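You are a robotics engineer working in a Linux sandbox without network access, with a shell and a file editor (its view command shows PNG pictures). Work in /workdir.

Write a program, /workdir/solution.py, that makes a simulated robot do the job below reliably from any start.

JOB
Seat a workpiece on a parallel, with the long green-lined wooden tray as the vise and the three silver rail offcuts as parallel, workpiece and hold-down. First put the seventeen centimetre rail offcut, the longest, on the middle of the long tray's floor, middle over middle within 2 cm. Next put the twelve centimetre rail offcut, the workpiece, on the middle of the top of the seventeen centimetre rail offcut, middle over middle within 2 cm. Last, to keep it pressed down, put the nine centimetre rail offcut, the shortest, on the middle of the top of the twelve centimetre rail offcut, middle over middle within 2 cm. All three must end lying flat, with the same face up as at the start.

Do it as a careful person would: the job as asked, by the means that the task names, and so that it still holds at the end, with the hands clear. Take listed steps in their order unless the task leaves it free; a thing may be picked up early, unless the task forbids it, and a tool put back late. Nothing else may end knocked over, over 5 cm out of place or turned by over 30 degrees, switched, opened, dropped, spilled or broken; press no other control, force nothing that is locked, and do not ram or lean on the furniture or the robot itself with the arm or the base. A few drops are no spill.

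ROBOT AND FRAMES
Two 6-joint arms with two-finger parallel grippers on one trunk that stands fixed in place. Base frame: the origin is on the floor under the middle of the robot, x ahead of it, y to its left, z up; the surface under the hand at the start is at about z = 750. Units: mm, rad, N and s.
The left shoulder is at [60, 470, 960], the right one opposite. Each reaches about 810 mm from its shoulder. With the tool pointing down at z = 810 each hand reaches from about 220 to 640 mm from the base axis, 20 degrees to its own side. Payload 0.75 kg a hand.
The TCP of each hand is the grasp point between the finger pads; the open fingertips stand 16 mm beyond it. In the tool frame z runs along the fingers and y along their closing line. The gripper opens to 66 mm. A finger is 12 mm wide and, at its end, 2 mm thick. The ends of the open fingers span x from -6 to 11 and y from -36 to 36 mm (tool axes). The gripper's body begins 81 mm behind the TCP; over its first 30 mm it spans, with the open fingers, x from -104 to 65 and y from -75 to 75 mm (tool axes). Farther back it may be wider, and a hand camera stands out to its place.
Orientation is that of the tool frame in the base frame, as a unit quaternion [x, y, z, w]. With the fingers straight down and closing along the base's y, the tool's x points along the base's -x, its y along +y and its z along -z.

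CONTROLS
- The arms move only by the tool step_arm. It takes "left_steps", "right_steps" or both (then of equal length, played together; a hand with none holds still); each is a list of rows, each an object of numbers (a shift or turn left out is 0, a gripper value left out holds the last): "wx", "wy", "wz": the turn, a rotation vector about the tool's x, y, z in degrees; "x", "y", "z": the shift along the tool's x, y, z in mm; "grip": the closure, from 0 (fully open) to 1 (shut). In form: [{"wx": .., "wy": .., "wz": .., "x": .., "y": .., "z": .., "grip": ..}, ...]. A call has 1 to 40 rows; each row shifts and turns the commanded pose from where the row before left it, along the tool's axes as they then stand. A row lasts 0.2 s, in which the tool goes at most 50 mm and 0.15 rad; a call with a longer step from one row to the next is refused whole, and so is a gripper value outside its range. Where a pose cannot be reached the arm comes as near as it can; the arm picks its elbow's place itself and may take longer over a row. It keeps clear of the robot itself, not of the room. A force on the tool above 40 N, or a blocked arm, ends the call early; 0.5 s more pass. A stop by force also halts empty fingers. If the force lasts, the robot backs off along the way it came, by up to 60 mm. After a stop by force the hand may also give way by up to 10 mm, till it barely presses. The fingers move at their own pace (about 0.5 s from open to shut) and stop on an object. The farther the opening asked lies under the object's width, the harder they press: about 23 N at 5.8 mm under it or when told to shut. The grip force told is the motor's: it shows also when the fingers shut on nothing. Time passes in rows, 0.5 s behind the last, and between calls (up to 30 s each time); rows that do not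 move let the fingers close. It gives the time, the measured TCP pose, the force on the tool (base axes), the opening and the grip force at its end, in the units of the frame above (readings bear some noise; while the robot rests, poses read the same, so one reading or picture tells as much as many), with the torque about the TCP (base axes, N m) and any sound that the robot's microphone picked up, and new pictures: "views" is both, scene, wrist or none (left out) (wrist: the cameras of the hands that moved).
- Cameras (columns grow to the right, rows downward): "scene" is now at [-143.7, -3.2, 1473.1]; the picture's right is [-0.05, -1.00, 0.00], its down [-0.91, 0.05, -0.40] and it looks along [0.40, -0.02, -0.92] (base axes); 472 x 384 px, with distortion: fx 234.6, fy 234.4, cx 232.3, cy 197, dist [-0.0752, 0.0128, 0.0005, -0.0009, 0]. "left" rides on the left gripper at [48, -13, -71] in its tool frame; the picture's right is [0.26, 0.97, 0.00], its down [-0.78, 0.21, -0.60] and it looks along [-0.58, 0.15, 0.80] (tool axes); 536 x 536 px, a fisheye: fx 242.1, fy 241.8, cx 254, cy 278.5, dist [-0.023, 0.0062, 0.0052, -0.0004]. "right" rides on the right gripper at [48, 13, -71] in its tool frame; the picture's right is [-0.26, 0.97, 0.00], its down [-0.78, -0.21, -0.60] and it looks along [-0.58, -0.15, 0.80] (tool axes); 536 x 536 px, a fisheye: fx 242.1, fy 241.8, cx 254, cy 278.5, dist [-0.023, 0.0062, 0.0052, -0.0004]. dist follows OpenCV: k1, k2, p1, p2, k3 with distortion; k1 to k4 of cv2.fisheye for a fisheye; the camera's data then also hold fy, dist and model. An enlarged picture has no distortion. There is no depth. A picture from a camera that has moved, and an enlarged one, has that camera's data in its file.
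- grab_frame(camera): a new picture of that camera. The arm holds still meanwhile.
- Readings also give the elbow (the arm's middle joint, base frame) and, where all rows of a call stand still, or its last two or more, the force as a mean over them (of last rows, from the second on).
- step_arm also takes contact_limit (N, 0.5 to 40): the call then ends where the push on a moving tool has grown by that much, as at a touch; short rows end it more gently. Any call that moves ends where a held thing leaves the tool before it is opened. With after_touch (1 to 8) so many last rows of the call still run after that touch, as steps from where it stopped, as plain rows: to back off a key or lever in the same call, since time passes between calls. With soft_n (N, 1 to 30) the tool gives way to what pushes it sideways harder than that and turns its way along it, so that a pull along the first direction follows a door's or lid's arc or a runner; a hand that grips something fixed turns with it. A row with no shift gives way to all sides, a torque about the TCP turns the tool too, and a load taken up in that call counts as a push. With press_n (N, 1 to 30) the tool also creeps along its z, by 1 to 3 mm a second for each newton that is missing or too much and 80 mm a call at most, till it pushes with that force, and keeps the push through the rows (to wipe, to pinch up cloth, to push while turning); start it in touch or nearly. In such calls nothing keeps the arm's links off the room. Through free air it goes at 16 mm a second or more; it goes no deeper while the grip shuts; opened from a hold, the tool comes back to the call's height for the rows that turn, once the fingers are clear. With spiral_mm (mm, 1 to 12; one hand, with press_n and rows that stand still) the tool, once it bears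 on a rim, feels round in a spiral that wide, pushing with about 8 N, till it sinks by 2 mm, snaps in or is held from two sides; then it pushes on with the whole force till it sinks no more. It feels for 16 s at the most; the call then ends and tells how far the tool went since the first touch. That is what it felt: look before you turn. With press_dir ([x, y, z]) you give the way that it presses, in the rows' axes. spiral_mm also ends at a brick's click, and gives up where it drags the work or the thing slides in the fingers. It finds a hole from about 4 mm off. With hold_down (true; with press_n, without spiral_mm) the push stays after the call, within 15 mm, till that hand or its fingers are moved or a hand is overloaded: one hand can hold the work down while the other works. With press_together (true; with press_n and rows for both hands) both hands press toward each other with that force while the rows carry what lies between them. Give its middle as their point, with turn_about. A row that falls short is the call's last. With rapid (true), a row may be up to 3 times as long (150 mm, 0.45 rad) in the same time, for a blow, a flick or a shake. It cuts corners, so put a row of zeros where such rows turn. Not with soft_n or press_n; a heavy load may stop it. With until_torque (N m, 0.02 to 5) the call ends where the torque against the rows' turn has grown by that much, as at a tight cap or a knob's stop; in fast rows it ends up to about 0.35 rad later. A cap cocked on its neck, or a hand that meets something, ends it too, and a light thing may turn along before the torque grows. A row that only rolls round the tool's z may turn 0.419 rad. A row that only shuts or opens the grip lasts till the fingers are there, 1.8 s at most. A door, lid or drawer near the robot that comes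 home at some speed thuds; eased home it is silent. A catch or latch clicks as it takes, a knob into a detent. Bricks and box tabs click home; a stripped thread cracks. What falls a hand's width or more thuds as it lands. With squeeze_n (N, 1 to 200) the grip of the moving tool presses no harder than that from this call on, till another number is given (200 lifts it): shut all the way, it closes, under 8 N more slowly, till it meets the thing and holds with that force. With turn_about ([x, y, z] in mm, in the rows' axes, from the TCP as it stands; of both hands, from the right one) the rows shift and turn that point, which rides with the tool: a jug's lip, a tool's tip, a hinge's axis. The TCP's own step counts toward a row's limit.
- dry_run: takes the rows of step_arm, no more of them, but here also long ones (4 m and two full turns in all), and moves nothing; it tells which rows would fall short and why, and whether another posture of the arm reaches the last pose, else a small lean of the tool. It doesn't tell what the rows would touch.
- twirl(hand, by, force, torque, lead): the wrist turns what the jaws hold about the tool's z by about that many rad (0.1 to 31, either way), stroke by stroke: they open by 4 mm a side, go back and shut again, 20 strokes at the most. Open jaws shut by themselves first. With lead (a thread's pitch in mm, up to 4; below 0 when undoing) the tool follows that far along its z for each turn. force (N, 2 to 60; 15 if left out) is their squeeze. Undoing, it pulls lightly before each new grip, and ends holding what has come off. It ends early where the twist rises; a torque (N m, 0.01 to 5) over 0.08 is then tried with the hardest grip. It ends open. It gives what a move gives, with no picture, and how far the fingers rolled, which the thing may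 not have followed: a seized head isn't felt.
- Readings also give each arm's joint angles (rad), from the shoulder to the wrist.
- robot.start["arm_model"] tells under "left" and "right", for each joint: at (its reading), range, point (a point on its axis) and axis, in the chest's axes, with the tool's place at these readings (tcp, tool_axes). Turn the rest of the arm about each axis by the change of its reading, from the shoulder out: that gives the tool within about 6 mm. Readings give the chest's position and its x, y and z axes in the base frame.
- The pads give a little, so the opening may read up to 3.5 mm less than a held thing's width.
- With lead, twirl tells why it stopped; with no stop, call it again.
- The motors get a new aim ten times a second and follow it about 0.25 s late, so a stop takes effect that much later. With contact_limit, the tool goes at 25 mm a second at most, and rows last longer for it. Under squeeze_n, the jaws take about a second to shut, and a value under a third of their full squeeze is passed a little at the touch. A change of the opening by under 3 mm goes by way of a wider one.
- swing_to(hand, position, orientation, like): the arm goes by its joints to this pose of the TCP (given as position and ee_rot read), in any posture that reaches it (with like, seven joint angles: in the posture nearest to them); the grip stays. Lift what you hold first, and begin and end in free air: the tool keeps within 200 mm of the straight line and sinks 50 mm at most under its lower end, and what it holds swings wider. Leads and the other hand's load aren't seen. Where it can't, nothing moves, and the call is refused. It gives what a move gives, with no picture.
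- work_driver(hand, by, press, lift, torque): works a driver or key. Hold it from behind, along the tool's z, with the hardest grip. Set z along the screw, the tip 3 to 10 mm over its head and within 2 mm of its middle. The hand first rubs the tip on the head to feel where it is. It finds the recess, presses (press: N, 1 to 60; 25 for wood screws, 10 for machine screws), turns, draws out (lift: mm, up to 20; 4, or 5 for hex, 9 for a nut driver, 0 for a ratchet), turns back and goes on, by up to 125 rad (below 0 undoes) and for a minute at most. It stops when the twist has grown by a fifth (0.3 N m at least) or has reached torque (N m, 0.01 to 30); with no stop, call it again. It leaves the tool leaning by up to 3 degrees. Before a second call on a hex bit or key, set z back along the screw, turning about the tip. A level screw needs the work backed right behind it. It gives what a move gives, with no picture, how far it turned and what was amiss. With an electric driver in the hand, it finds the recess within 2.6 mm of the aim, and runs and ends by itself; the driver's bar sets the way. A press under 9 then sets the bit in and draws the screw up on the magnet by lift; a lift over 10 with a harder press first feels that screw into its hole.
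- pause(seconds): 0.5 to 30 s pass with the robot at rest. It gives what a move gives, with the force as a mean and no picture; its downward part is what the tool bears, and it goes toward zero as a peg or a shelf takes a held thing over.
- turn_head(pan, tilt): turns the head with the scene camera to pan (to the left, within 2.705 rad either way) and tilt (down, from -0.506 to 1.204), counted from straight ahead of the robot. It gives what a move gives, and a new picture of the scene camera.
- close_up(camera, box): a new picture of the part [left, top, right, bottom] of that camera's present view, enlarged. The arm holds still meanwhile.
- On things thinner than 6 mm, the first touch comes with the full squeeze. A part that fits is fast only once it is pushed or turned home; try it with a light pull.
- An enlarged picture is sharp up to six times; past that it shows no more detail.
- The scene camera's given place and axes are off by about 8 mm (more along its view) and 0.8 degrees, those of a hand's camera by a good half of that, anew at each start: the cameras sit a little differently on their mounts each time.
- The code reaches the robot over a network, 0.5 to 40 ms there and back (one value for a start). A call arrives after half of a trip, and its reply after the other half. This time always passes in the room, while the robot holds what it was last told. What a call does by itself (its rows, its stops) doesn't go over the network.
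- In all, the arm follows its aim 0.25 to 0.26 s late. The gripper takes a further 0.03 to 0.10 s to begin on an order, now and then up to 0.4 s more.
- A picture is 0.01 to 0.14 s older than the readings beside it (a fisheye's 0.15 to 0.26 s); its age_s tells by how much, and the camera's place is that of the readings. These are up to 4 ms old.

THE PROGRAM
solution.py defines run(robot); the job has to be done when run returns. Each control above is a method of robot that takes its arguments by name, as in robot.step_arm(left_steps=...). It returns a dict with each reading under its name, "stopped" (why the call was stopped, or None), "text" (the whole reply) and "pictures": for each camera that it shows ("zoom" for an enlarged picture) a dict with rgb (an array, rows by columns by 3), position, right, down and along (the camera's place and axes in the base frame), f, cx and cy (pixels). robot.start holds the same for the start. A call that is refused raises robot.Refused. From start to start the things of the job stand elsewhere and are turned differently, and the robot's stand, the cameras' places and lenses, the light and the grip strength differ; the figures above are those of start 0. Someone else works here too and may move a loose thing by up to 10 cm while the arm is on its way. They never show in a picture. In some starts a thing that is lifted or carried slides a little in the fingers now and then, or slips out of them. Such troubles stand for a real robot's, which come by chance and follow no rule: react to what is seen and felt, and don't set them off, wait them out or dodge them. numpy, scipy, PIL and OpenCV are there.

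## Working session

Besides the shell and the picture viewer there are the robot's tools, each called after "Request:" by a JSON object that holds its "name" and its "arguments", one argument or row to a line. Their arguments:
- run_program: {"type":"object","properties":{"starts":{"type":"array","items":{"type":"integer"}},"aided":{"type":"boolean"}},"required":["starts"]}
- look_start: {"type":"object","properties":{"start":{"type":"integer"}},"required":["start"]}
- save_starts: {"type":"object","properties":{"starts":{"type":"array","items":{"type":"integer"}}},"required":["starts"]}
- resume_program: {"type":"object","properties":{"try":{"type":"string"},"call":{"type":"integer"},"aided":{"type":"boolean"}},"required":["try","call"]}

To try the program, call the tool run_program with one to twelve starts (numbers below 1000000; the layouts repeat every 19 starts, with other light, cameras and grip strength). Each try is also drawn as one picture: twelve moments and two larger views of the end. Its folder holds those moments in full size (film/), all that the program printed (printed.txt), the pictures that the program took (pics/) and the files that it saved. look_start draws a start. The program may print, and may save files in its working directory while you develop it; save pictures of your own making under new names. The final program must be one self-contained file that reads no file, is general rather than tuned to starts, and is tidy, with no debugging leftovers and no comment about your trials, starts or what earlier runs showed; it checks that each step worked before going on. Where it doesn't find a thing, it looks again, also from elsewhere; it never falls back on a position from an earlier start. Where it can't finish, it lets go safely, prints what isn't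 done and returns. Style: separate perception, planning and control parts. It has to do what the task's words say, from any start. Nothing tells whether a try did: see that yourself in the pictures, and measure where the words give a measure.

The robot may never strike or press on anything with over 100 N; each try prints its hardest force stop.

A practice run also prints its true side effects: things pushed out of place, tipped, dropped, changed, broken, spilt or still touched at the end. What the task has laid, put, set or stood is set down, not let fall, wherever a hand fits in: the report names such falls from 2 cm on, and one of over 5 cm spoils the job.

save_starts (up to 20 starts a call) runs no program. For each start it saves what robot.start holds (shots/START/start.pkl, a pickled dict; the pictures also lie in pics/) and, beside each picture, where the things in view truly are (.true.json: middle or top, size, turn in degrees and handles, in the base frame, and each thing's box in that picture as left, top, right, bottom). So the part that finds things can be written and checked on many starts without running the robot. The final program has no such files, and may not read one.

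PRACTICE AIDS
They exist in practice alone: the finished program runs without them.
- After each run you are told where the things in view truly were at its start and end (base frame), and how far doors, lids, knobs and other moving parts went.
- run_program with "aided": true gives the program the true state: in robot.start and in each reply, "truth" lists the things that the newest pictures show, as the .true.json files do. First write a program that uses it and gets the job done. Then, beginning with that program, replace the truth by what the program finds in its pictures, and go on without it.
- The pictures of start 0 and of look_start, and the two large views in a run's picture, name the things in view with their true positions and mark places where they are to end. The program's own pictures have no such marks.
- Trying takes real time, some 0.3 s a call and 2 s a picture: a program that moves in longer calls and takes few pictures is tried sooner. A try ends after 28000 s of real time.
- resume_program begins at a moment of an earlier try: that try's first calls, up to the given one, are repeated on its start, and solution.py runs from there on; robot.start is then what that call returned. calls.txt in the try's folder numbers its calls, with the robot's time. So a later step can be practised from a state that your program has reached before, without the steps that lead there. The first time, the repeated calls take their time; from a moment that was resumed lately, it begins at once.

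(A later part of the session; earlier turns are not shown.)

Request:
{"name": "run_program", "arguments": {
  "starts": [35,20,21,23,24,25],
  "aided": true
}}

```text
start 35: the program ran to its end; ended at 634 s after 561 calls; force stops 0; side effects: none; picture: runs/020_start35/film.png
truly, at the start (base frame, mm): seventeen centimetre rail offcut middle [206.0, -70.0, 763.0], turned 0.0 degrees; capture tray top [330.0, -50.0, 755.0], turned 0.0 degrees; twelve centimetre rail offcut middle [283.0, -377.0, 763.0], turned -90.0 degrees; nine centimetre rail offcut middle [382.0, 171.0, 763.0], turned -90.0 degrees; clock rocker middle [519.0, -320.0, 813.0], turned to -6.0 degrees (shut -6.0, open 6.0); capture tray middle [330.0, -50.0, 758.0], turned 0.0 degrees; clock reset button middle [471.0, -337.0, 771.0], slid to -0.0 (shut 0.0, open 3.0); clock power switch middle [471.0, -385.0, 772.0], slid to 14.0 (shut 0.0, open 14.0); clock start button middle [471.0, -298.0, 771.0], slid to -0.0 (shut 0.0, open 3.0); chess clock middle [513.0, -320.0, 779.0], turned -90.0 degrees; battery lid catch middle [566.0, -358.0, 781.0], slid to 0.0 (shut 0.0, open 9.0); battery lid middle [560.0, -320.0, 778.0], turned to -0.0 degrees (shut 0.0, open 88.0); clock minutes button middle [471.0, -259.0, 771.0], slid to -0.0 (shut 0.0, open 3.0); score card middle [510.0, -90.0, 750.0], turned -86.0 degrees; eraser middle [465.0, -185.0, 756.0], turned -15.0 degrees; sponge middle [500.0, 215.0, 766.0]
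truly, at the end (base frame, mm): seventeen centimetre rail offcut middle [333.0, -48.0, 768.0], turned 1.0 degrees; capture tray top [330.0, -50.0, 755.0], turned 0.0 degrees; twelve centimetre rail offcut middle [335.0, -46.0, 793.0], turned -1.0 degrees; nine centimetre rail offcut middle [333.0, -48.0, 818.0], turned 179.0 degrees; weighing tray middle [380.0, 370.0, 758.0], turned -90.0 degrees; clock rocker middle [519.0, -320.0, 813.0], turned to -6.0 degrees (shut -6.0, open 6.0); clock start button middle [471.0, -298.0, 771.0], slid to -0.0 (shut 0.0, open 3.0); clock minutes button middle [471.0, -259.0, 771.0], slid to -0.0 (shut 0.0, open 3.0); kitchen scale tare button middle [514.0, 315.0, 769.0], slid to -0.0 (shut 0.0, open 2.0); chess clock middle [513.0, -320.0, 779.0], turned -90.0 degrees; battery lid middle [560.0, -320.0, 778.0], turned to -0.0 degrees (shut 0.0, open 88.0); sponge middle [500.0, 215.0, 766.0]; eraser middle [465.0, -185.0, 756.0], turned -15.0 degrees; black king middle [558.0, -613.0, 834.0], turned -96.0 degrees; kitchen scale middle [600.0, 370.0, 759.0], turned -90.0 degrees; black pawn middle [613.0, -562.0, 813.0], turned -90.0 degrees
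truly, parts that move: clock rocker turns from -6 (shut) to 6 (open) degrees: -6 at the start, -6 to -6 on the way, -6 at the end; clock reset button slides from 0 (shut) to 3 (open) mm: -0 at the start, -0 to -0 on the way, -0 at the end; clock power switch slides from 0 (shut) to 14 (open) mm: 14 at the start, 14 to 14 on the way, 14 at the end; clock start button slides from 0 (shut) to 3 (open) mm: -0 at the start, -0 to -0 on the way, -0 at the end; battery lid catch slides from 0 (shut) to 9 (open) mm: 0 at the start, 0 to 0 on the way, 0 at the end; battery lid turns from 0 (shut) to 88 (open) degrees: -0 at the start, -0 to -0 on the way, -0 at the end; clock minutes button slides from 0 (shut) to 3 (open) mm: -0 at the start, -0 to -0 on the way, -0 at the end; kitchen scale tare button slides from 0 (shut) to 2 (open) mm: -0 at the start, -0 to -0 on the way, -0 at the end
Setback: the right arm was stopped (stopped in row 4 (right hand): the held thing left the tool; the commanded pose is now the measured one).
Setback: the right arm was stopped (stopped in row 4 (right hand): the held thing left the tool; the commanded pose is now the measured one).
Setback: the right arm was stopped (stopped in row 4 (right hand): the held thing left the tool; the commanded pose is now the measured one).
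Setback: the right arm was stopped (stopped in row 4 (right hand): the held thing left the tool; the commanded pose is now the measured one).
Setback: the right arm has no way to move the rail.
Setback: test drop.
Setback: test drop.
Setback: test drop.
The three rails are stacked in the middle of the tray.
Not confirmed: that a rail which fell has the same face up; its faces look alike.
170r-2L-20 170r-2L-30 170r-1L-25 170r-0L-30 170l7L-20 DROP170@-1:tilt90 170r-0L-5 120r-5 DROP120@135:tilt86 120r0 90l10 DROP90@123:tilt21 90l10 TILT seventeen 90 TILT twelve 90 calls 561 pics 111 t 634 real 1102

start 20: the program ran to its end; ended at 383 s after 212 calls; force stops 0; side effects: none; picture: runs/020_start20/film.png
truly, at the start (base frame, mm): seventeen centimetre rail offcut middle [243.0, -123.0, 763.0], turned 0.0 degrees; capture tray top [333.0, -27.0, 755.0], turned -180.0 degrees; twelve centimetre rail offcut middle [384.0, -399.0, 763.0], turned -90.0 degrees; nine centimetre rail offcut middle [405.0, 224.0, 763.0], turned -90.0 degrees; capture tray middle [333.0, -27.0, 758.0], turned -180.0 degrees; clock start button middle [521.0, -298.0, 771.0], slid to -0.0 (shut 0.0, open 3.0); clock reset button middle [521.0, -337.0, 771.0], slid to -0.0 (shut 0.0, open 3.0); clock minutes button middle [521.0, -259.0, 771.0], slid to -0.0 (shut 0.0, open 3.0); clock rocker middle [569.0, -320.0, 813.0], turned to -6.0 degrees (shut -6.0, open 6.0); clock power switch middle [521.0, -385.0, 772.0], slid to 14.0 (shut 0.0, open 14.0); chess clock middle [563.0, -320.0, 779.0], turned -90.0 degrees; eraser middle [515.0, -185.0, 756.0], turned -15.0 degrees; battery lid middle [610.0, -320.0, 778.0], turned to -0.0 degrees (shut 0.0, open 88.0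); score card middle [560.0, -90.0, 750.0], turned -86.0 degrees; sponge middle [550.0, 215.0, 766.0]; rubber stamp middle [670.0, 40.0, 789.0], turned -80.0 degrees
truly, at the end (base frame, mm): seventeen centimetre rail offcut middle [335.0, -24.0, 768.0], turned 0.0 degrees; capture tray top [333.0, -26.0, 755.0], turned -180.0 degrees; twelve centimetre rail offcut middle [336.0, -24.0, 793.0], turned 0.0 degrees; nine centimetre rail offcut middle [334.0, -23.0, 818.0], turned -179.0 degrees; weighing tray middle [430.0, 370.0, 758.0], turned -90.0 degrees; clock rocker middle [569.0, -320.0, 813.0], turned to -6.0 degrees (shut -6.0, open 6.0); clock start button middle [521.0, -298.0, 771.0], slid to -0.0 (shut 0.0, open 3.0); chess clock middle [563.0, -320.0, 779.0], turned -90.0 degrees; kitchen scale tare button middle [564.0, 315.0, 769.0], slid to -0.0 (shut 0.0, open 2.0); battery lid middle [610.0, -320.0, 778.0], turned to -0.0 degrees (shut 0.0, open 88.0); sponge middle [550.0, 215.0, 766.0]; eraser middle [515.0, -185.0, 756.0], turned -15.0 degrees; black king middle [608.0, -613.0, 834.0], turned -96.0 degrees; kitchen scale middle [650.0, 370.0, 759.0], turned -90.0 degrees; black pawn middle [663.0, -562.0, 813.0], turned -90.0 degrees
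truly, parts that move: clock start button slides from 0 (shut) to 3 (open) mm: -0 at the start, -0 to -0 on the way, -0 at the end; clock reset button slides from 0 (shut) to 3 (open) mm: -0 at the start, -0 to -0 on the way, -0 at the end; clock minutes button slides from 0 (shut) to 3 (open) mm: -0 at the start, -0 to -0 on the way, -0 at the end; clock rocker turns from -6 (shut) to 6 (open) degrees: -6 at the start, -6 to -6 on the way, -6 at the end; clock power switch slides from 0 (shut) to 14 (open) mm: 14 at the start, 14 to 14 on the way, 14 at the end; battery lid turns from 0 (shut) to 88 (open) degrees: -0 at the start, -0 to -0 on the way, -0 at the end; battery lid catch slides from 0 (shut) to 9 (open) mm: 0 at the start, 0 to 0 on the way, 0 at the end; kitchen scale tare button slides from 0 (shut) to 2 (open) mm: -0 at the start, -0 to -0 on the way, -0 at the end
Setback: test drop.
Setback: test drop.
Setback: test drop.
The three rails are stacked in the middle of the tray.
Not confirmed: that a rail which fell has the same face up; its faces look alike.
170r0 DROP170@24:tilt8 170r0 120r0 DROP120@83:tilt17 120r0 90l5 DROP90@75:tilt44 90l5 calls 212 pics 58 t 383 real 636

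start 21: the program ran to its end; ended at 658 s after 355 calls; force stops 0; side effects: none; picture: runs/020_start21/film.png
truly, at the start (base frame, mm): seventeen centimetre rail offcut middle [323.0, -74.0, 763.0], turned 0.0 degrees; capture tray top [491.0, -25.0, 755.0], turned -2.0 degrees; twelve centimetre rail offcut middle [404.0, -244.0, 763.0], turned -90.0 degrees; nine centimetre rail offcut middle [432.0, 181.0, 763.0], turned -90.0 degrees; capture tray middle [491.0, -25.0, 758.0], turned -2.0 degrees; sponge middle [600.0, 215.0, 766.0]; eraser middle [565.0, -185.0, 756.0], turned -15.0 degrees; weighing tray middle [480.0, 370.0, 758.0], turned -90.0 degrees; score card middle [610.0, -90.0, 750.0], turned -86.0 degrees; clock rocker middle [619.0, -320.0, 813.0], turned to -6.0 degrees (shut -6.0, open 6.0); kitchen scale tare button middle [614.0, 315.0, 769.0], slid to -0.0 (shut 0.0, open 2.0); chess clock middle [613.0, -320.0, 779.0], turned -90.0 degrees; rubber stamp middle [720.0, 40.0, 789.0], turned -80.0 degrees
truly, at the end (base frame, mm): seventeen centimetre rail offcut middle [492.0, -26.0, 768.0], turned -2.0 degrees; capture tray top [491.0, -25.0, 755.0], turned -2.0 degrees; twelve centimetre rail offcut middle [493.0, -31.0, 793.0], turned 178.0 degrees; nine centimetre rail offcut middle [493.0, -31.0, 818.0], turned 178.0 degrees; weighing tray middle [480.0, 370.0, 758.0], turned -90.0 degrees; clock power switch middle [571.0, -385.0, 772.0], slid to 14.0 (shut 0.0, open 14.0); clock rocker middle [619.0, -320.0, 813.0], turned to -6.0 degrees (shut -6.0, open 6.0); chess clock middle [613.0, -320.0, 779.0], turned -90.0 degrees; kitchen scale tare button middle [614.0, 315.0, 769.0], slid to -0.0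 (shut 0.0, open 2.0); eraser middle [565.0, -185.0, 756.0], turned -15.0 degrees; sponge middle [600.0, 215.0, 766.0]; battery lid middle [660.0, -320.0, 778.0], turned to -0.0 degrees (shut 0.0, open 88.0)
truly, parts that move: clock rocker turns from -6 (shut) to 6 (open) degrees: -6 at the start, -6 to -6 on the way, -6 at the end; kitchen scale tare button slides from 0 (shut) to 2 (open) mm: -0 at the start, -0 to -0 on the way, -0 at the end; battery lid turns from 0 (shut) to 88 (open) degrees: -0 at the start, -0 to -0 on the way, -0 at the end; clock start button slides from 0 (shut) to 3 (open) mm: -0 at the start, -0 to -0 on the way, -0 at the end; clock minutes button slides from 0 (shut) to 3 (open) mm: -0 at the start, -0 to -0 on the way, -0 at the end; clock power switch slides from 0 (shut) to 14 (open) mm: 14 at the start, 14 to 14 on the way, 14 at the end; clock reset button slides from 0 (shut) to 3 (open) mm: -0 at the start, -0 to -0 on the way, -0 at the end; battery lid catch slides from 0 (shut) to 9 (open) mm: 0 at the start, 0 to 0 on the way, 0 at the end
Setback: test drop.
Setback: test drop.
Setback: test drop.
Setback: the right arm was stopped (stopped in row 10 (right hand): the held thing left the tool; the commanded pose is now the measured one).
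Setback: the rail below has left its seat.
Setback: the right arm was stopped (stopped in row 7 (right hand): the held thing left the tool; the commanded pose is now the measured one).
The three rails are stacked in the middle of the tray.
Not confirmed: that a rail which fell has the same face up; its faces look alike.
170r20 DROP170@32:tilt5 170r20 120r20 DROP120@62:tilt0 120r20 90l0relay 90r20 DROP90@82:tilt14 90r25 90r0relay 90r20 90r20 90r20 calls 355 pics 97 t 658 real 1049

start 23: the program ran to its end; ended at 878 s after 552 calls; force stops 0; side effects: rail offcut is still touched; picture: runs/020_start23/film.png
truly, at the start (base frame, mm): seventeen centimetre rail offcut middle [235.0, -58.0, 763.0], turned 0.0 degrees; capture tray top [380.0, -50.0, 755.0], turned 0.0 degrees; twelve centimetre rail offcut middle [290.0, -374.0, 763.0], turned -90.0 degrees; nine centimetre rail offcut middle [267.0, 185.0, 763.0], turned -90.0 degrees; capture tray middle [380.0, -50.0, 758.0], turned 0.0 degrees; clock rocker middle [569.0, -320.0, 813.0], turned to -6.0 degrees (shut -6.0, open 6.0); clock reset button middle [521.0, -337.0, 771.0], slid to -0.0 (shut 0.0, open 3.0); clock start button middle [521.0, -298.0, 771.0], slid to -0.0 (shut 0.0, open 3.0); clock power switch middle [521.0, -385.0, 772.0], slid to 14.0 (shut 0.0, open 14.0); clock minutes button middle [521.0, -259.0, 771.0], slid to -0.0 (shut 0.0, open 3.0); chess clock middle [563.0, -320.0, 779.0], turned -90.0 degrees; sponge middle [550.0, 215.0, 766.0]; eraser middle [515.0, -185.0, 756.0], turned -15.0 degrees; battery lid middle [610.0, -320.0, 778.0], turned to -0.0 degrees (shut 0.0, open 88.0); score card middle [560.0, -90.0, 750.0], turned -86.0 degrees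; rubber stamp middle [670.0, 40.0, 789.0], turned -80.0 degrees
truly, at the end (base frame, mm): seventeen centimetre rail offcut middle [381.0, -50.0, 768.0], turned 0.0 degrees; capture tray top [380.0, -50.0, 755.0], turned 0.0 degrees; twelve centimetre rail offcut middle [288.0, -379.0, 763.0], turned -91.0 degrees; nine centimetre rail offcut middle [267.0, 185.0, 763.0], turned -90.0 degrees; clock power switch middle [521.0, -385.0, 772.0], slid to 14.0 (shut 0.0, open 14.0); clock reset button middle [521.0, -337.0, 771.0], slid to -0.0 (shut 0.0, open 3.0); clock start button middle [521.0, -298.0, 771.0], slid to -0.0 (shut 0.0, open 3.0); clock minutes button middle [521.0, -259.0, 771.0], slid to -0.0 (shut 0.0, open 3.0); chess clock middle [563.0, -320.0, 779.0], turned -90.0 degrees; clock rocker middle [569.0, -320.0, 813.0], turned to -6.0 degrees (shut -6.0, open 6.0); eraser middle [515.0, -185.0, 756.0], turned -15.0 degrees; weighing tray middle [430.0, 370.0, 758.0], turned -90.0 degrees; battery lid middle [610.0, -320.0, 778.0], turned to -0.0 degrees (shut 0.0, open 88.0); capture tray middle [380.0, -50.0, 758.0], turned 0.0 degrees; kitchen scale tare button middle [564.0, 315.0, 769.0], slid to -0.0 (shut 0.0, open 2.0); black king middle [608.0, -613.0, 834.0], turned -96.0 degrees
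truly, parts that move: clock rocker turns from -6 (shut) to 6 (open) degrees: -6 at the start, -6 to -6 on the way, -6 at the end; clock reset button slides from 0 (shut) to 3 (open) mm: -0 at the start, -0 to -0 on the way, -0 at the end; clock start button slides from 0 (shut) to 3 (open) mm: -0 at the start, -0 to -0 on the way, -0 at the end; clock power switch slides from 0 (shut) to 14 (open) mm: 14 at the start, 14 to 14 on the way, 14 at the end; clock minutes button slides from 0 (shut) to 3 (open) mm: -0 at the start, -0 to -0 on the way, -0 at the end; battery lid turns from 0 (shut) to 88 (open) degrees: -0 at the start, -0 to -0 on the way, -0 at the end; battery lid catch slides from 0 (shut) to 9 (open) mm: 0 at the start, 0 to 0 on the way, 0 at the end; kitchen scale tare button slides from 0 (shut) to 2 (open) mm: -0 at the start, -0 to -0 on the way, -0 at the end
Setback: the rail is not seen under the hand.
Setback: test drop.
Setback: the right arm was stopped (stopped in row 5 (right hand): the held thing left the tool; the commanded pose is now the measured one).
Setback: the fingers shut to 44 mm, which is not the rail.
Setback: the fingers shut to 30 mm, which is not the rail.
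Setback: the rail has slid to the fingertips.
Setback: nothing bears the rail where it should rest.
Setback: nothing bears the rail where it should rest.
Setback: nothing bears the rail where it should rest.
Setback: nothing bears the rail where it should rest.
Setback: nothing bears the rail where it should rest.
Setback: nothing bears the rail where it should rest.
Setback: nothing bears the rail where it should rest.
Setback: nothing bears the rail where it should rest.
Setback: nothing bears the rail where it should rest.
Setback: nothing bears the rail where it should rest.
Setback: nothing bears the rail where it should rest.
Setback: nothing bears the rail where it should rest.
Setback: nothing bears the rail where it should rest.
Setback: nothing bears the rail where it should rest.
Setback: nothing bears the rail where it should rest.
Setback: nothing bears the rail where it should rest.
Setback: nothing bears the rail where it should rest.
Setback: nothing bears the rail where it should rest.
Setback: nothing bears the rail where it should rest.
Setback: nothing bears the rail where it should rest.
Setback: nothing bears the rail where it should rest.
Setback: nothing bears the rail where it should rest.
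Setback: nothing bears the rail where it should rest.
Setback: nothing bears the rail where it should rest.
Setback: nothing bears the rail where it should rest.
Setback: nothing bears the rail where it should rest.
Setback: nothing bears the rail where it should rest.
Setback: nothing bears the rail where it should rest.
Setback: nothing bears the rail where it should rest.
Setback: nothing bears the rail where it should rest.
Not done: the hands could not be taken clear.
Not done: the 120 mm rail is not seated.
Not done: the 90 mm rail is not seated.
Not confirmed: that a rail which fell has the same face up; its faces look alike.
170r-0L5 170r0 DROP170@-21:tilt0 170r-5 170r0 120r5 120r5 120r-5 calls 552 pics 65 t 878 real 1355

start 24: the program ran to its end; ended at 379 s after 207 calls; force stops 0; side effects: none; picture: runs/020_start24/film.png
truly, at the start (base frame, mm): seventeen centimetre rail offcut middle [257.0, -127.0, 763.0], turned 0.0 degrees; capture tray top [380.0, -8.0, 755.0], turned -176.0 degrees; twelve centimetre rail offcut middle [317.0, -301.0, 763.0], turned -90.0 degrees; nine centimetre rail offcut middle [307.0, 242.0, 763.0], turned -90.0 degrees; clock minutes button middle [521.0, -259.0, 771.0], slid to -0.0 (shut 0.0, open 3.0); capture tray middle [380.0, -8.0, 758.0], turned -176.0 degrees; clock start button middle [521.0, -298.0, 771.0], slid to -0.0 (shut 0.0, open 3.0); clock rocker middle [569.0, -320.0, 813.0], turned to -6.0 degrees (shut -6.0, open 6.0); eraser middle [515.0, -185.0, 756.0], turned -15.0 degrees; clock reset button middle [521.0, -337.0, 771.0], slid to -0.0 (shut 0.0, open 3.0); clock power switch middle [521.0, -385.0, 772.0], slid to 14.0 (shut 0.0, open 14.0); chess clock middle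 [563.0, -320.0, 779.0], turned -90.0 degrees; sponge middle [550.0, 215.0, 766.0]; battery lid middle [610.0, -320.0, 778.0], turned to -0.0 degrees (shut 0.0, open 88.0); score card middle [560.0, -90.0, 750.0], turned -86.0 degrees; weighing tray middle [430.0, 370.0, 758.0], turned -90.0 degrees
truly, at the end (base frame, mm): seventeen centimetre rail offcut middle [382.0, -10.0, 768.0], turned 4.0 degrees; capture tray top [380.0, -8.0, 755.0], turned -176.0 degrees; twelve centimetre rail offcut middle [383.0, -9.0, 793.0], turned -176.0 degrees; nine centimetre rail offcut middle [382.0, -9.0, 818.0], turned 4.0 degrees; weighing tray middle [430.0, 370.0, 758.0], turned -90.0 degrees; clock rocker middle [569.0, -320.0, 813.0], turned to -6.0 degrees (shut -6.0, open 6.0); clock minutes button middle [521.0, -259.0, 771.0], slid to -0.0 (shut 0.0, open 3.0); kitchen scale tare button middle [564.0, 315.0, 769.0], slid to -0.0 (shut 0.0, open 2.0); chess clock middle [563.0, -320.0, 779.0], turned -90.0 degrees; sponge middle [550.0, 215.0, 766.0]; battery lid middle [610.0, -320.0, 778.0], turned to -0.0 degrees (shut 0.0, open 88.0); eraser middle [515.0, -185.0, 756.0], turned -15.0 degrees; black king middle [608.0, -613.0, 834.0], turned -96.0 degrees; kitchen scale middle [650.0, 370.0, 759.0], turned -90.0 degrees
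truly, parts that move: clock minutes button slides from 0 (shut) to 3 (open) mm: -0 at the start, -0 to -0 on the way, -0 at the end; clock start button slides from 0 (shut) to 3 (open) mm: -0 at the start, -0 to -0 on the way, -0 at the end; clock rocker turns from -6 (shut) to 6 (open) degrees: -6 at the start, -6 to -6 on the way, -6 at the end; clock reset button slides from 0 (shut) to 3 (open) mm: -0 at the start, -0 to -0 on the way, -0 at the end; clock power switch slides from 0 (shut) to 14 (open) mm: 14 at the start, 14 to 14 on the way, 14 at the end; battery lid turns from 0 (shut) to 88 (open) degrees: -0 at the start, -0 to -0 on the way, -0 at the end; kitchen scale tare button slides from 0 (shut) to 2 (open) mm: -0 at the start, -0 to -0 on the way, -0 at the end; battery lid catch slides from 0 (shut) to 9 (open) mm: 0 at the start, 0 to 0 on the way, 0 at the end
Setback: test drop.
Setback: test drop.
Setback: test drop.
The three rails are stacked in the middle of the tray.
Not confirmed: that a rail which fell has the same face up; its faces look alike.
170r0 DROP170@14:tilt4 170r0 120r5 DROP120@133:tilt17 120r5 90l10 DROP90@42:tilt0 90l10 calls 207 pics 55 t 379 real 618

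start 25: the program ran to its end; ended at 797 s after 445 calls; force stops 0; side effects: none; picture: runs/020_start25/film.png
truly, at the start (base frame, mm): seventeen centimetre rail offcut middle [283.0, -133.0, 763.0], turned 0.0 degrees; capture tray top [386.0, -120.0, 755.0], turned 6.0 degrees; twelve centimetre rail offcut middle [370.0, -307.0, 763.0], turned -90.0 degrees; nine centimetre rail offcut middle [378.0, 134.0, 763.0], turned -90.0 degrees; clock start button middle [521.0, -298.0, 771.0], slid to -0.0 (shut 0.0, open 3.0); clock reset button middle [521.0, -337.0, 771.0], slid to -0.0 (shut 0.0, open 3.0); clock minutes button middle [521.0, -259.0, 771.0], slid to -0.0 (shut 0.0, open 3.0); clock rocker middle [569.0, -320.0, 813.0], turned to -6.0 degrees (shut -6.0, open 6.0); clock power switch middle [521.0, -385.0, 772.0], slid to 14.0 (shut 0.0, open 14.0); capture tray middle [386.0, -120.0, 758.0], turned 6.0 degrees; chess clock middle [563.0, -320.0, 779.0], turned -90.0 degrees; eraser middle [515.0, -185.0, 756.0], turned -15.0 degrees; sponge middle [550.0, 215.0, 766.0]; score card middle [560.0, -90.0, 750.0], turned -86.0 degrees; rubber stamp middle [670.0, 40.0, 789.0], turned -80.0 degrees; pencil middle [635.0, -90.0, 754.0], turned -96.0 degrees
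truly, at the end (base frame, mm): seventeen centimetre rail offcut middle [415.0, -89.0, 768.0], turned -154.0 degrees; capture tray top [415.0, -90.0, 755.0], turned 4.0 degrees; twelve centimetre rail offcut middle [382.0, -148.0, 768.0], turned -106.0 degrees; nine centimetre rail offcut middle [378.0, 134.0, 763.0], turned -90.0 degrees; weighing tray middle [430.0, 370.0, 758.0], turned -90.0 degrees; clock power switch middle [521.0, -385.0, 772.0], slid to 14.0 (shut 0.0, open 14.0); clock rocker middle [569.0, -320.0, 813.0], turned to -6.0 degrees (shut -6.0, open 6.0); chess clock middle [563.0, -320.0, 779.0], turned -90.0 degrees; kitchen scale tare button middle [564.0, 315.0, 769.0], slid to -0.0 (shut 0.0, open 2.0); battery lid middle [610.0, -320.0, 778.0], turned to -0.0 degrees (shut 0.0, open 88.0); sponge middle [550.0, 215.0, 766.0]; eraser middle [520.0, -184.0, 756.0], turned -17.0 degrees; capture tray middle [415.0, -90.0, 758.0], turned 4.0 degrees; kitchen scale middle [650.0, 370.0, 759.0], turned -90.0 degrees
truly, parts that move: clock start button slides from 0 (shut) to 3 (open) mm: -0 at the start, -0 to -0 on the way, -0 at the end; clock reset button slides from 0 (shut) to 3 (open) mm: -0 at the start, -0 to -0 on the way, -0 at the end; clock minutes button slides from 0 (shut) to 3 (open) mm: -0 at the start, -0 to -0 on the way, -0 at the end; clock rocker turns from -6 (shut) to 6 (open) degrees: -6 at the start, -6 to -6 on the way, -6 at the end; clock power switch slides from 0 (shut) to 14 (open) mm: 14 at the start, 14 to 14 on the way, 14 at the end; battery lid turns from 0 (shut) to 88 (open) degrees: -0 at the start, -0 to -0 on the way, -0 at the end; battery lid catch slides from 0 (shut) to 9 (open) mm: 0 at the start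, 0 to 0 on the way, 0 at the end; kitchen scale tare button slides from 0 (shut) to 2 (open) mm: -0 at the start, -0 to -0 on the way, -0 at the end
Setback: test drop.
Setback: the right arm was stopped (stopped in row 5 (right hand): the held thing left the tool; the commanded pose is now the measured one).
Setback: the fingers are not around the rail's middle.
Setback: the fingers are not around the rail's middle.
Setback: the fingers are not around the rail's middle.
Setback: the fingers are not around the rail's middle.
Setback: the fingers are not around the rail's middle.
Setback: the fingers are not around the rail's middle.
Setback: the fingers are not around the rail's middle.
Setback: the fingers are not around the rail's middle.
Setback: the fingers are not around the rail's middle.
Setback: the fingers are not around the rail's middle.
Setback: the fingers are not around the rail's middle.
Setback: the fingers are not around the rail's middle.
Setback: the fingers are not around the rail's middle.
Setback: the fingers are not around the rail's middle.
Setback: the fingers are not around the rail's middle.
Setback: the right arm was stopped (stopped in row 5 (right hand): the held thing left the tool; the commanded pose is now the measured one).
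Setback: test drop.
Not done: the 120 mm rail is not seated.
Not done: the 90 mm rail is not seated.
Not confirmed: that a rail which fell has the same face up; its faces look alike.
170r0 DROP170@36:tilt0 170r0 170r0 170r0 170r-10 170r-10 170r0 170r0 170r0 170r0 170r-10 170r-10 170r0 170r0 170r0 170r0 170r-10 170r-10 170r0 120r0 DROP120@72:tilt90 TILT seventeen 90 TILT twelve 90 calls 445 pics 163 t 797 real 1294
```

```bash
cd /workdir; grep -n 'PLAN 120' runs/020_start23/trace.txt; awk '/PLAN 120/{f=1} f' runs/020_start23/trace.txt | cut -c1-170 | head -120
```

```text
162:PLAN 120 right pitch 5 lean 0 [ 286.6 -373.3  762.8] h178.7 p0.0 -> [382.7 -43.6 792.5] h89.2 p0.0
186:PLAN 120 right pitch 5 lean 0 [ 286.4 -376.4  762.5] h178.4 p0.0 -> [382.7 -43.6 792.5] h89.2 p0.0
211:PLAN 120 right pitch -5 lean 0 [ 286.9 -381.   763.1] h-2.5 p0.0 -> [382.7 -43.6 792.5] h89.2 p0.0
PLAN 120 right pitch 5 lean 0 [ 286.6 -373.3  762.8] h178.7 p0.0 -> [382.7 -43.6 792.5] h89.2 p0.0
   c135 t228 r at [ 292.6 -373.8  879.1] err [-1.1 -0.3 -2. ] dq [ 2  1  7 -3 -9 10] fr [-25  19  -7   7] w54.5 el2.35 F7 
   c136 t229 r at [ 288.7 -374.3  826.9] err [-0.3 -1.   0.5] dq [ 0 -3  1 -7  2  5] fr [-24  19  -7   7] w54.5 el2.43 F9 
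  #44 find [120] 
  #44 trackL 120 [ 292.5 -378.1  760. ] h178.6 p-0.8 d [-6.   4.7 -2.8] si0.98/1.0 sl0.98/1.0 fr0.25/1.0 ba1.00/1.0 true [290.0, -374.0, 763.0] -90.0
   dry every row is in reach
   c139 t233 r at [ 291.8 -377.5  798.1] err [-0.6  0.6  1.5] dq [ 1 -7  2  4  3 -4] fr [-21  20  -8   7] w54.5 el2.45 F8 
  #45 find [120] 120 [ 291.9 -377.7  759.2] h-1.4 p0.3 true [290.0, -374.0, 763.0] -90.0
   c141 t237 r at [ 290.9 -377.8  768.2] err [ 1.5 -0.1  0.3] dq [ -5   0  -2   8  -2 -11] fr [-21  20  -7   7] w54.6 el2.46 F17 
  #46 find [120] 120 [ 291.4 -377.2  759.9] h-1.6 p1.2 true [290.0, -374.0, 763.0] -90.0
   c143 r jaws 0 -> 43.8 N4.2 at [ 290.6 -382.6  768. ]
   c144 r relax at [ 290.5 -382.7  768.1]
   c145 r jaws 40.0 -> 39.6 N0.2 at [ 290.6 -382.5  768.1]
   c146 t249 r at [ 293.7 -382.7  798.5] err [ 0.5 -0.5  0.4] dq [ 1 -1 -1 -8  1  4] fr [-21  20  -7   7] w39.6 el2.45 F11 feel
   c147 t251 r at [ 297.9 -382.7  838.6] err [ 1.  -0.6  0.1] dq [-3  2 -3  0  1 -5] fr [-21  20  -7   7] w39.6 el2.40 F11 feel
PRINT Setback: the fingers shut to 44 mm, which is not the rail.
   c148 t253 r at [ 306.9 -382.4  924.7] err [ 2.  -1.  -0.3] dq [-5  5 -4 -1 -2 -7] fr [-21  20  -7   7] w39.6 el2.24 F9 feel
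   c149 r jaws 40.0 -> 39.6 N0.0 at [ 295.2 -395.5 1020. ]
  #48 find [120, 90] 90 [257.5 191.  778.4] h0.7 p-0.1 true [267.0, 185.0, 763.0] -90.0
  #49 find [120] 120 [ 289.  -368.3  774.9] h0.4 p-0.1 true [290.0, -377.0, 763.0] -90.0
  #50 find [] 
   c154 t262 r at [ 324.3 -353.8  930.8] err [ 0.6 -0.9  0.8] dq [-1  1 -5 -4  6  1] fr [-21  20  -6   7] w39.6 el2.17 F7 
  #51 find [120] 120 [ 286.4 -376.4  762.3] h-1.6 p-1.9 true [290.0, -377.0, 763.0] -90.0
   dry every row is in reach
PLAN 120 right pitch 5 lean 0 [ 286.4 -376.4  762.5] h178.4 p0.0 -> [382.7 -43.6 792.5] h89.2 p0.0
   c157 t272 r at [ 293.2 -377.8  879.4] err [-0.3 -1.2 -1.4] dq [-6  3  3  2 -3 -4] fr [-24  19  -7   7] w39.6 el2.35 F7 
   c158 t274 r at [ 291.2 -376.7  824.5] err [ 2.5 -0.2 -1.5] dq [-4  9 -5  0 -7 -8] fr [-27  19  -6   7] w39.6 el2.43 F8 
  #52 find [120] 120 [ 292.5 -380.9  759.8] h-1.8 p0.8 true [290.0, -377.0, 763.0] -90.0
   dry every row is in reach
   c161 t278 r at [ 293.8 -381.2  795.3] err [ 1.4 -0.3 -1.1] dq [-1  8 -6 -4  2  0] fr [-31  18  -4   7] w39.6 el2.44 F7 
  #53 find [120] 120 [ 291.8 -380.8  759.3] h178.2 p-0.9 true [290.0, -377.0, 763.0] -90.0
   c163 t282 r at [ 290.5 -379.9  767.9] err [ 1.2  0.8 -0.1] dq [ 4  3 -6 -6  4 10] fr [-32  18  -3   7] w39.6 el2.46 F10 
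  #54 find [120] 120 [ 291.1 -380.2  758.7] h-2.0 p-0.5 true [290.0, -377.0, 763.0] -90.0
   c165 r jaws 0 -> 30.2 N5.4 at [ 290.6 -384.   767.6]
   c166 r relax at [ 290.5 -384.2  767.6]
   c167 r jaws 40.0 -> 40.3 N0.0 at [ 290.3 -382.8  768.1]
   c168 t294 r at [ 292.3 -382.9  798.7] err [-0.6 -0.2  0.6] dq [ 1 -2  0 -3  4  4] fr [-32  18  -3   7] w40.5 el2.45 F10 feel
   c169 t295 r at [ 295.3 -382.9  838.7] err [-0.6 -0.2  0. ] dq [ 1 -3  3 -1 -2 -3] fr [-32  18  -3   7] w40.5 el2.41 F13 feel
PRINT Setback: the fingers shut to 30 mm, which is not the rail.
   c170 t298 r at [ 301.8 -381.7  925.4] err [-1.1  0.8  0.4] dq [ 4 -3  2  0  1  6] fr [-32  18  -3   7] w40.5 el2.25 F10 feel
   c171 r jaws 40.0 -> 40.5 N0.1 at [ 295.8 -395.8 1020.1]
  #56 find [120, 90] 90 [257.6 191.  778.4] h0.7 p-0.1 true [267.0, 185.0, 763.0] -90.0
  #57 find [120] 120 [ 288.7 -371.1  775.2] h-0.7 p-0.0 true [290.0, -380.0, 763.0] -91.0
  #58 find [] 
   c176 t307 r at [ 250.2 -349.6  958.4] err [-0.7  0.4 -1.6] dq [ 0  0  6  4 -6 -3] fr [-32  18  -5   7] w40.5 el2.31 F12 
  #59 find [120] 
   c178 t312 r at [ 323.3 -354.9  991. ] err [-0.3  1.1  1. ] dq [ 7 -1 -2 -5  2  7] fr [-31  18  -4   7] w40.5 el2.04 F13 
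  #60 find [120] 120 [ 286.9 -381.   763.1] h177.5 p2.1 true [290.0, -380.0, 763.0] -91.0
   dry every row is in reach
PLAN 120 right pitch -5 lean 0 [ 286.9 -381.   763.1] h-2.5 p0.0 -> [382.7 -43.6 792.5] h89.2 p0.0
   c181 t317 r at [ 299.5 -381.6  883.2] err [-0.5  0.   2.3] dq [ 0 -6 -3  1 11 -4] fr [-28  19  -3   7] w40.5 el2.32 F7 
   c182 t319 r at [ 295.1 -380.6  825.6] err [-0.1  0.8 -0.5] dq [ 3  1  2  2 -5  4] fr [-29  19  -3   7] w40.5 el2.41 F7 
  #61 find [120] 120 [ 287.1 -376.5  761.1] h-2.9 p-0.2 true [290.0, -380.0, 763.0] -91.0
   dry every row is in reach
   c185 t323 r at [ 293.1 -377.3  796.6] err [ 0.1 -0.4 -0.6] dq [ 0  0  3 -3 -7  0] fr [-29  19  -4   7] w40.5 el2.43 F7 
  #62 find [120] 120 [ 286.4 -375.6  760.7] h-2.9 p1.6 true [290.0, -380.0, 763.0] -91.0
   c187 t327 r at [ 290.3 -377.1  769.5] err [ 0.4 -1.2  0.6] dq [-4 -5  4 -1 -5 -2] fr [-27  19  -5   7] w40.5 el2.45 F9 
  #63 find [120] 120 [ 286.  -375.   760.4] h-2.8 p2.1 true [290.0, -380.0, 763.0] -91.0
   c189 r jaws 0 -> 25.5 N7.9 at [ 289.2 -377.   768.8]
   c190 t333 r at [ 290.6 -377.6  787.3] err [-0.3 -0.5 -1.5] dq [ 0  7 -1 -4  0  4] fr [-27  19  -5   7] w25.2 el2.44 F12 feel
   c191 t334 r at [ 288.7 -375.8  811.8] err [-0.6 -0.6 -1.1] dq [ 2  4  1 -6 -1  8] fr [-29  20  -5   7] w25.2 el2.43 F13 
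  #64 trackH 120 [ 285.3 -375.8  786.3] h-3.2 p1.3 d [ -0.3  -0.2 -17.1] si1.00/0.6 sl0.98/1.0 fr1.00/1.0 ba1.00/1.0 true [288.0, -381.0, 788.0] -92.0
     held [ 1.4 -0.2 25.8] h0.3 p6.4
PRINT Setback: the rail has slid to the fingertips.
   c194 t338 r at [ 288.2 -375.8  830.2] err [-1.3  0.1  0.1] dq [ 2 -4  4  0  0 -2] fr [-29  20  -5   7] w25.2 el2.42 F13 feel
   c195 t339 r at [ 290.  -376.   830.1] err [-0.2 -1.   0.1] dq [-3  0  0 -1  3  2] fr [-29  20  -5   7] w25.2 el2.40 F12 
   c196 t341 r at [ 289.2 -376.6  807.4] err [-1.  -1.6 -0.4] dq [-4 -1  4 -1  0 -1] fr [-29  20  -6   7] w25.2 el2.42 F6 
   c197 t343 r at [ 291.  -374.8  789.8] err [ 0.8  0.2 -0. ] dq [ 1  2 -4 -3  2  3] fr [-29  20  -6   7] w25.2 el2.42 F10 feel
   c198 t345 r at [ 291.  -374.4  789.5] err [0.8 0.6 1.7] dq [ 1 -5 -3 -1  6  5] fr [-29  20  -6   7] w25.2 el2.42 F12 feel
   c199 t346 r at [ 291.3 -374.6  788.2] err [1.1 0.4 2.4] dq [ 1 -8 -2 -2  6  5] fr [-29  20  -6   7] w25.2 el2.42 F14 feel
   c200 t347 r at [ 291.6 -374.6  786.1] err [1.4 0.4 2.3] dq [ 1 -8 -2 -3  4  6] fr [-29  20  -6   7] w25.2 el2.42 F14 feel
   c201 t349 r at [ 291.7 -374.6  784.1] err [1.5 0.4 2.3] dq [ 1 -8 -2 -3  4  4] fr [-29  20  -6   7] w25.2 el2.42 F14 feel
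   c202 t350 r at [ 291.3 -374.6  782.3] err [1.1 0.4 2.5] dq [-1 -8 -2  1  6  1] fr [-29  20  -6   7] w25.1 el2.43 F13 feel
   c203 t352 r at [ 291.4 -374.8  780.6] err [1.2 0.2 2.8] dq [  0 -10  -1  -3   5   6] fr [-29  20  -6   7] w25.2 el2.43 F15 feel
   c204 t354 r at [ 291.  -374.4  778.3] err [0.8 0.6 2.5] dq [ 2 -9 -1 -2  6  6] fr [-29  20  -6   7] w25.1 el2.43 F14 feel
PRINT Setback: nothing bears the rail where it should rest.
   c206 t357 r at [ 289.4 -374.3  829.9] err [-1.5  0.1 -0.1] dq [-2 -1  2  7  4 -8] fr [-29  20  -6   7] w25.1 el2.40 F12 feel
   c207 t358 r at [ 289.5 -374.7  830.5] err [-0.7  0.3  0.5] dq [ 0 -2  1  4  3 -5] fr [-29  20  -6   7] w25.1 el2.40 F13 
   c208 t360 r at [ 290.1 -374.2  807.6] err [-0.1  0.8 -0.2] dq [ 2  3 -3  2  4 -2] fr [-30  20  -5   7] w25.1 el2.41 F7 
   c209 t362 r at [ 290.2 -374.7  790. ] err [-0.   0.3  0.2] dq [ 0  1 -2  1  4 -3] fr [-30  20  -5   7] w25.1 el2.42 F7 feel
   c210 t364 r at [ 289.6 -375.   787.5] err [-0.6  0.  -0.3] dq [-2  2  0  6  2 -9] fr [-30  20  -5   7] w25.1 el2.42 F6 feel
   c211 t365 r at [ 289.9 -375.2  785.9] err [-0.3 -0.2  0.1] dq [-1 -3  4  3 -5 -6] fr [-30  20  -5   7] w25.1 el2.43 F7 feel
   c212 t366 r at [ 290.7 -374.8  784.2] err [0.5 0.2 0.4] dq [-1  1 -4  1  5 -1] fr [-30  20  -5   7] w25.1 el2.42 F11 feel
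   c213 t368 r at [ 291.4 -375.2  782.8] err [ 1.2 -0.2  1. ] dq [-2 -5  2  1 -4 -3] fr [-30  20  -5   7] w25.2 el2.43 F10 feel
   c214 t369 r at [ 291.6 -374.3  781.8] err [1.4 0.7 2. ] dq [ 2 -9  1  0 -3  2] fr [-30  20  -5   7] w25.3 el2.43 F13 feel
   c215 t370 r at [ 290.7 -374.2  780.6] err [0.5 0.8 2.8] dq [  4 -12   2  -3   2   7] fr [-30  20  -5   7] w25.4 el2.43 F13 feel
   c216 t372 r at [ 291.2 -374.3  778.5] err [1.  0.7 2.7] dq [  3 -11   1  -4   2   7] fr [-30  20  -5   7] w25.3 el2.43 F14 feel
PRINT Setback: nothing bears the rail where it should rest.
   c218 t376 r at [ 291.4 -375.2  829.6] err [ 0.2 -0.9 -0.4] dq [-5  6 -5  2  7 -5] fr [-30  20  -5   7] w25.3 el2.39 F13 feel
   c219 t377 r at [ 289.4 -374.8  829.5] err [-0.8  0.2 -0.5] dq [ 3 -1  4 -2 -4  4] fr [-29  20  -6   7] w25.3 el2.40 F12 
   c220 t379 r at [ 288.5 -374.8  808.7] err [-1.7  0.2  0.9] dq [ 4 -6  5 -2  2  5] fr [-27  20  -6   7] w25.3 el2.42 F7 
   c221 t381 r at [ 289.8 -375.7  790.2] err [-0.4 -0.7  0.4] dq [-1 -1  0 -2  4 -1] fr [-27  20  -6   7] w25.3 el2.42 F7 feel
   c222 t382 r at [ 289.4 -375.8  788.1] err [-0.8 -0.8  0.3] dq [-1 -2  2 -2  3 -2] fr [-27  20  -6   7] w25.3 el2.43 F6 feel
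   c223 t383 r at [ 290.6 -376.3  785.4] err [ 0.4 -1.3 -0.4] dq [ -8   1   1   7  -2 -11] fr [-27  20  -6   7] w25.3 el2.43 F5 feel
   c224 t385 r at [ 291.2 -375.5  784.2] err [ 1.  -0.5  0.4] dq [-4 -2  0  2 -2 -4] fr [-27  20  -6   7] w25.3 el2.43 F6 feel
   c225 t386 r at [ 290.8 -375.6  781.8] err [ 0.6 -0.6 -0. ] dq [-4  0  0  3 -2 -9] fr [-27  20  -6   7] w25.3 el2.43 F6 feel
   c226 t387 r at [ 290.6 -375.7  779. ] err [ 0.5 -0.7 -0.8] dq [-3  3  0  0 -4 -9] fr [-27  20  -6   7] w25.3 el2.43 F6 feel
   c227 t389 r at [ 290.8 -375.8  778.5] err [ 0.7 -0.8  0.7] dq [-3 -2 -1 -1  2 -6] fr [-27  20  -6   7] w25.2 el2.43 F11 feel
   c228 t390 r at [ 291.6 -375.7  776.7] err [ 1.4 -0.7  0.9] dq [-3 -3  0 -3 -1 -5] fr [-27  20  -6   7] w25.1 el2.43 F14 feel
PRINT Setback: nothing bears the rail where it should rest.
   c230 t394 r at [ 291.8 -373.9  829.6] err [ 0.3  1.8 -0.4] dq [ 7  5 -5 -2  2  1] fr [-27  20  -6   7] w25.1 el2.39 F13 feel
   c231 t395 r at [ 292.  -374.9  830.2] err [1.8 0.1 0.2] dq [-1  3 -5  0  1 -3] fr [-28  21  -5   7] w25.1 el2.39 F12 
   c232 t397 r at [ 290.6 -376.5  807.9] err [ 0.4 -1.5  0.1] dq [-6  0  0  0  1 -8] fr [-28  21  -5   7] w25.1 el2.42 F8 
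   c233 t399 r at [ 290.4 -376.5  789.5] err [ 0.2 -1.5 -0.3] dq [-6  2  0  1  2 -9] fr [-28  21  -5   7] w25.1 el2.42 F8 feel
   c234 t400 r at [ 290.2 -376.3  787.7] err [-0.  -1.3 -0.1] dq [-6  2 -1  1  4 -7] fr [-28  21  -5   7] w25.1 el2.42 F7 feel
   c235 t401 r at [ 290.2 -376.4  785.5] err [-0.  -1.4 -0.3] dq [-6  1  0  1  1 -5] fr [-28  21  -5   7] w25.1 el2.43 F7 feel
   c236 t403 r at [ 290.3 -376.1  783.4] err [ 0.1 -1.1 -0.4] dq [-5  3 -2  2  3 -5] fr [-28  21  -5   7] w25.1 el2.42 F6 feel
   c237 t404 r at [ 290.2 -376.2  780.7] err [-0.  -1.2 -1.1] dq [ -5   5  -1   2   1 -10] fr [-28  21  -5   7] w25.1 el2.43 F6 feel
   c238 t405 r at [ 290.  -376.1  780. ] err [-0.2 -1.1  0.2] dq [-4 -2  2  0  0 -4] fr [-28  21  -5   7] w25.1 el2.43 F6 feel
   c239 t407 r at [ 290.3 -376.3  777.7] err [ 0.2 -1.3 -0.1] dq [-3  0  1 -4 -2 -6] fr [-28  21  -5   7] w25.1 el2.43 F6 feel
   c240 t408 r at [ 290.  -376.4  776.6] err [-0.2 -1.4  0.8] dq [-4 -4  1 -4  3 -2] fr [-28  21  -5   7] w25.1 el2.43 F12 feel
PRINT Setback: nothing bears the rail where it should rest.
   c242 t412 r at [ 289.  -374.9  829.6] err [-1.   1.5 -0.4] dq [6 1 1 1 0 3] fr [-28  21  -5   7] w25.1 el2.40 F13 feel
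   c243 t413 r at [ 289.2 -375.1  830.2] err [-0.9 -0.1  0.2] dq [ 1 -1  1 -1  3 -1] fr [-28  21  -6   7] w25.1 el2.40 F13 
   c244 t415 r at [ 290.1 -375.5  808.6] err [-0.1 -0.5  0.8] dq [-4 -1 -2  4  7 -4] fr [-28  21  -5   7] w25.1 el2.41 F7 
   c245 t417 r at [ 290.1 -376.   789.5] err [-0.1 -1.  -0.3] dq [ -6  -2   5   6  -7 -10] fr [-28  21  -5   7] w25.1 el2.43 F8 feel
   c246 t418 r at [ 289.8 -376.3  786.9] err [-0.4 -1.3 -0.9] dq [-6  5 -1  3  3 -7] fr [-28  21  -5   7] w25.1 el2.42 F11 feel
   c247 t420 r at [ 292.8 -375.3  786.5] err [ 2.6 -0.3  0.7] dq [-1 -3 -1 -4 -8  2] fr [-28  21  -5   7] w25.1 el2.42 F5 feel
   c248 t421 r at [ 291.1 -374.5  783.9] err [0.9 0.5 0.1] dq [ 3  0 -2 -3 -2  8] fr [-28  21  -5   7] w25.1 el2.42 F7 feel
   c249 t422 r at [ 290.3 -375.3  780.5] err [ 0.1 -0.3 -1.3] dq [-4  5  1  9 -6 -9] fr [-28  21  -5   7] w25.1 el2.43 F8 feel
```

```bash
cd /workdir; cat dev/raw.py | head -30; python dev/raw.py 0.9 020_start23:44 020_start23:46 020_start23:54 020_start23:63
```

```text
# raw.py SCALE run:pic ... : unmarked pictures
from show import *
S=float(sys.argv[1]);ims=[];names=[];C={}
for a in sys.argv[2:]:
    r,i=a.split(':');L=C.setdefault(r,None) or load(r);C[r]=L
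    ims.append(picture(dict(picture=L[int(i)]['picture'],uses=[]),S)[:int(330*S)]);names.append(a)
mont(ims,min(len(ims),max(1,int(1700/(536*S)))),'/workdir/dev/a.png',1,names)
```

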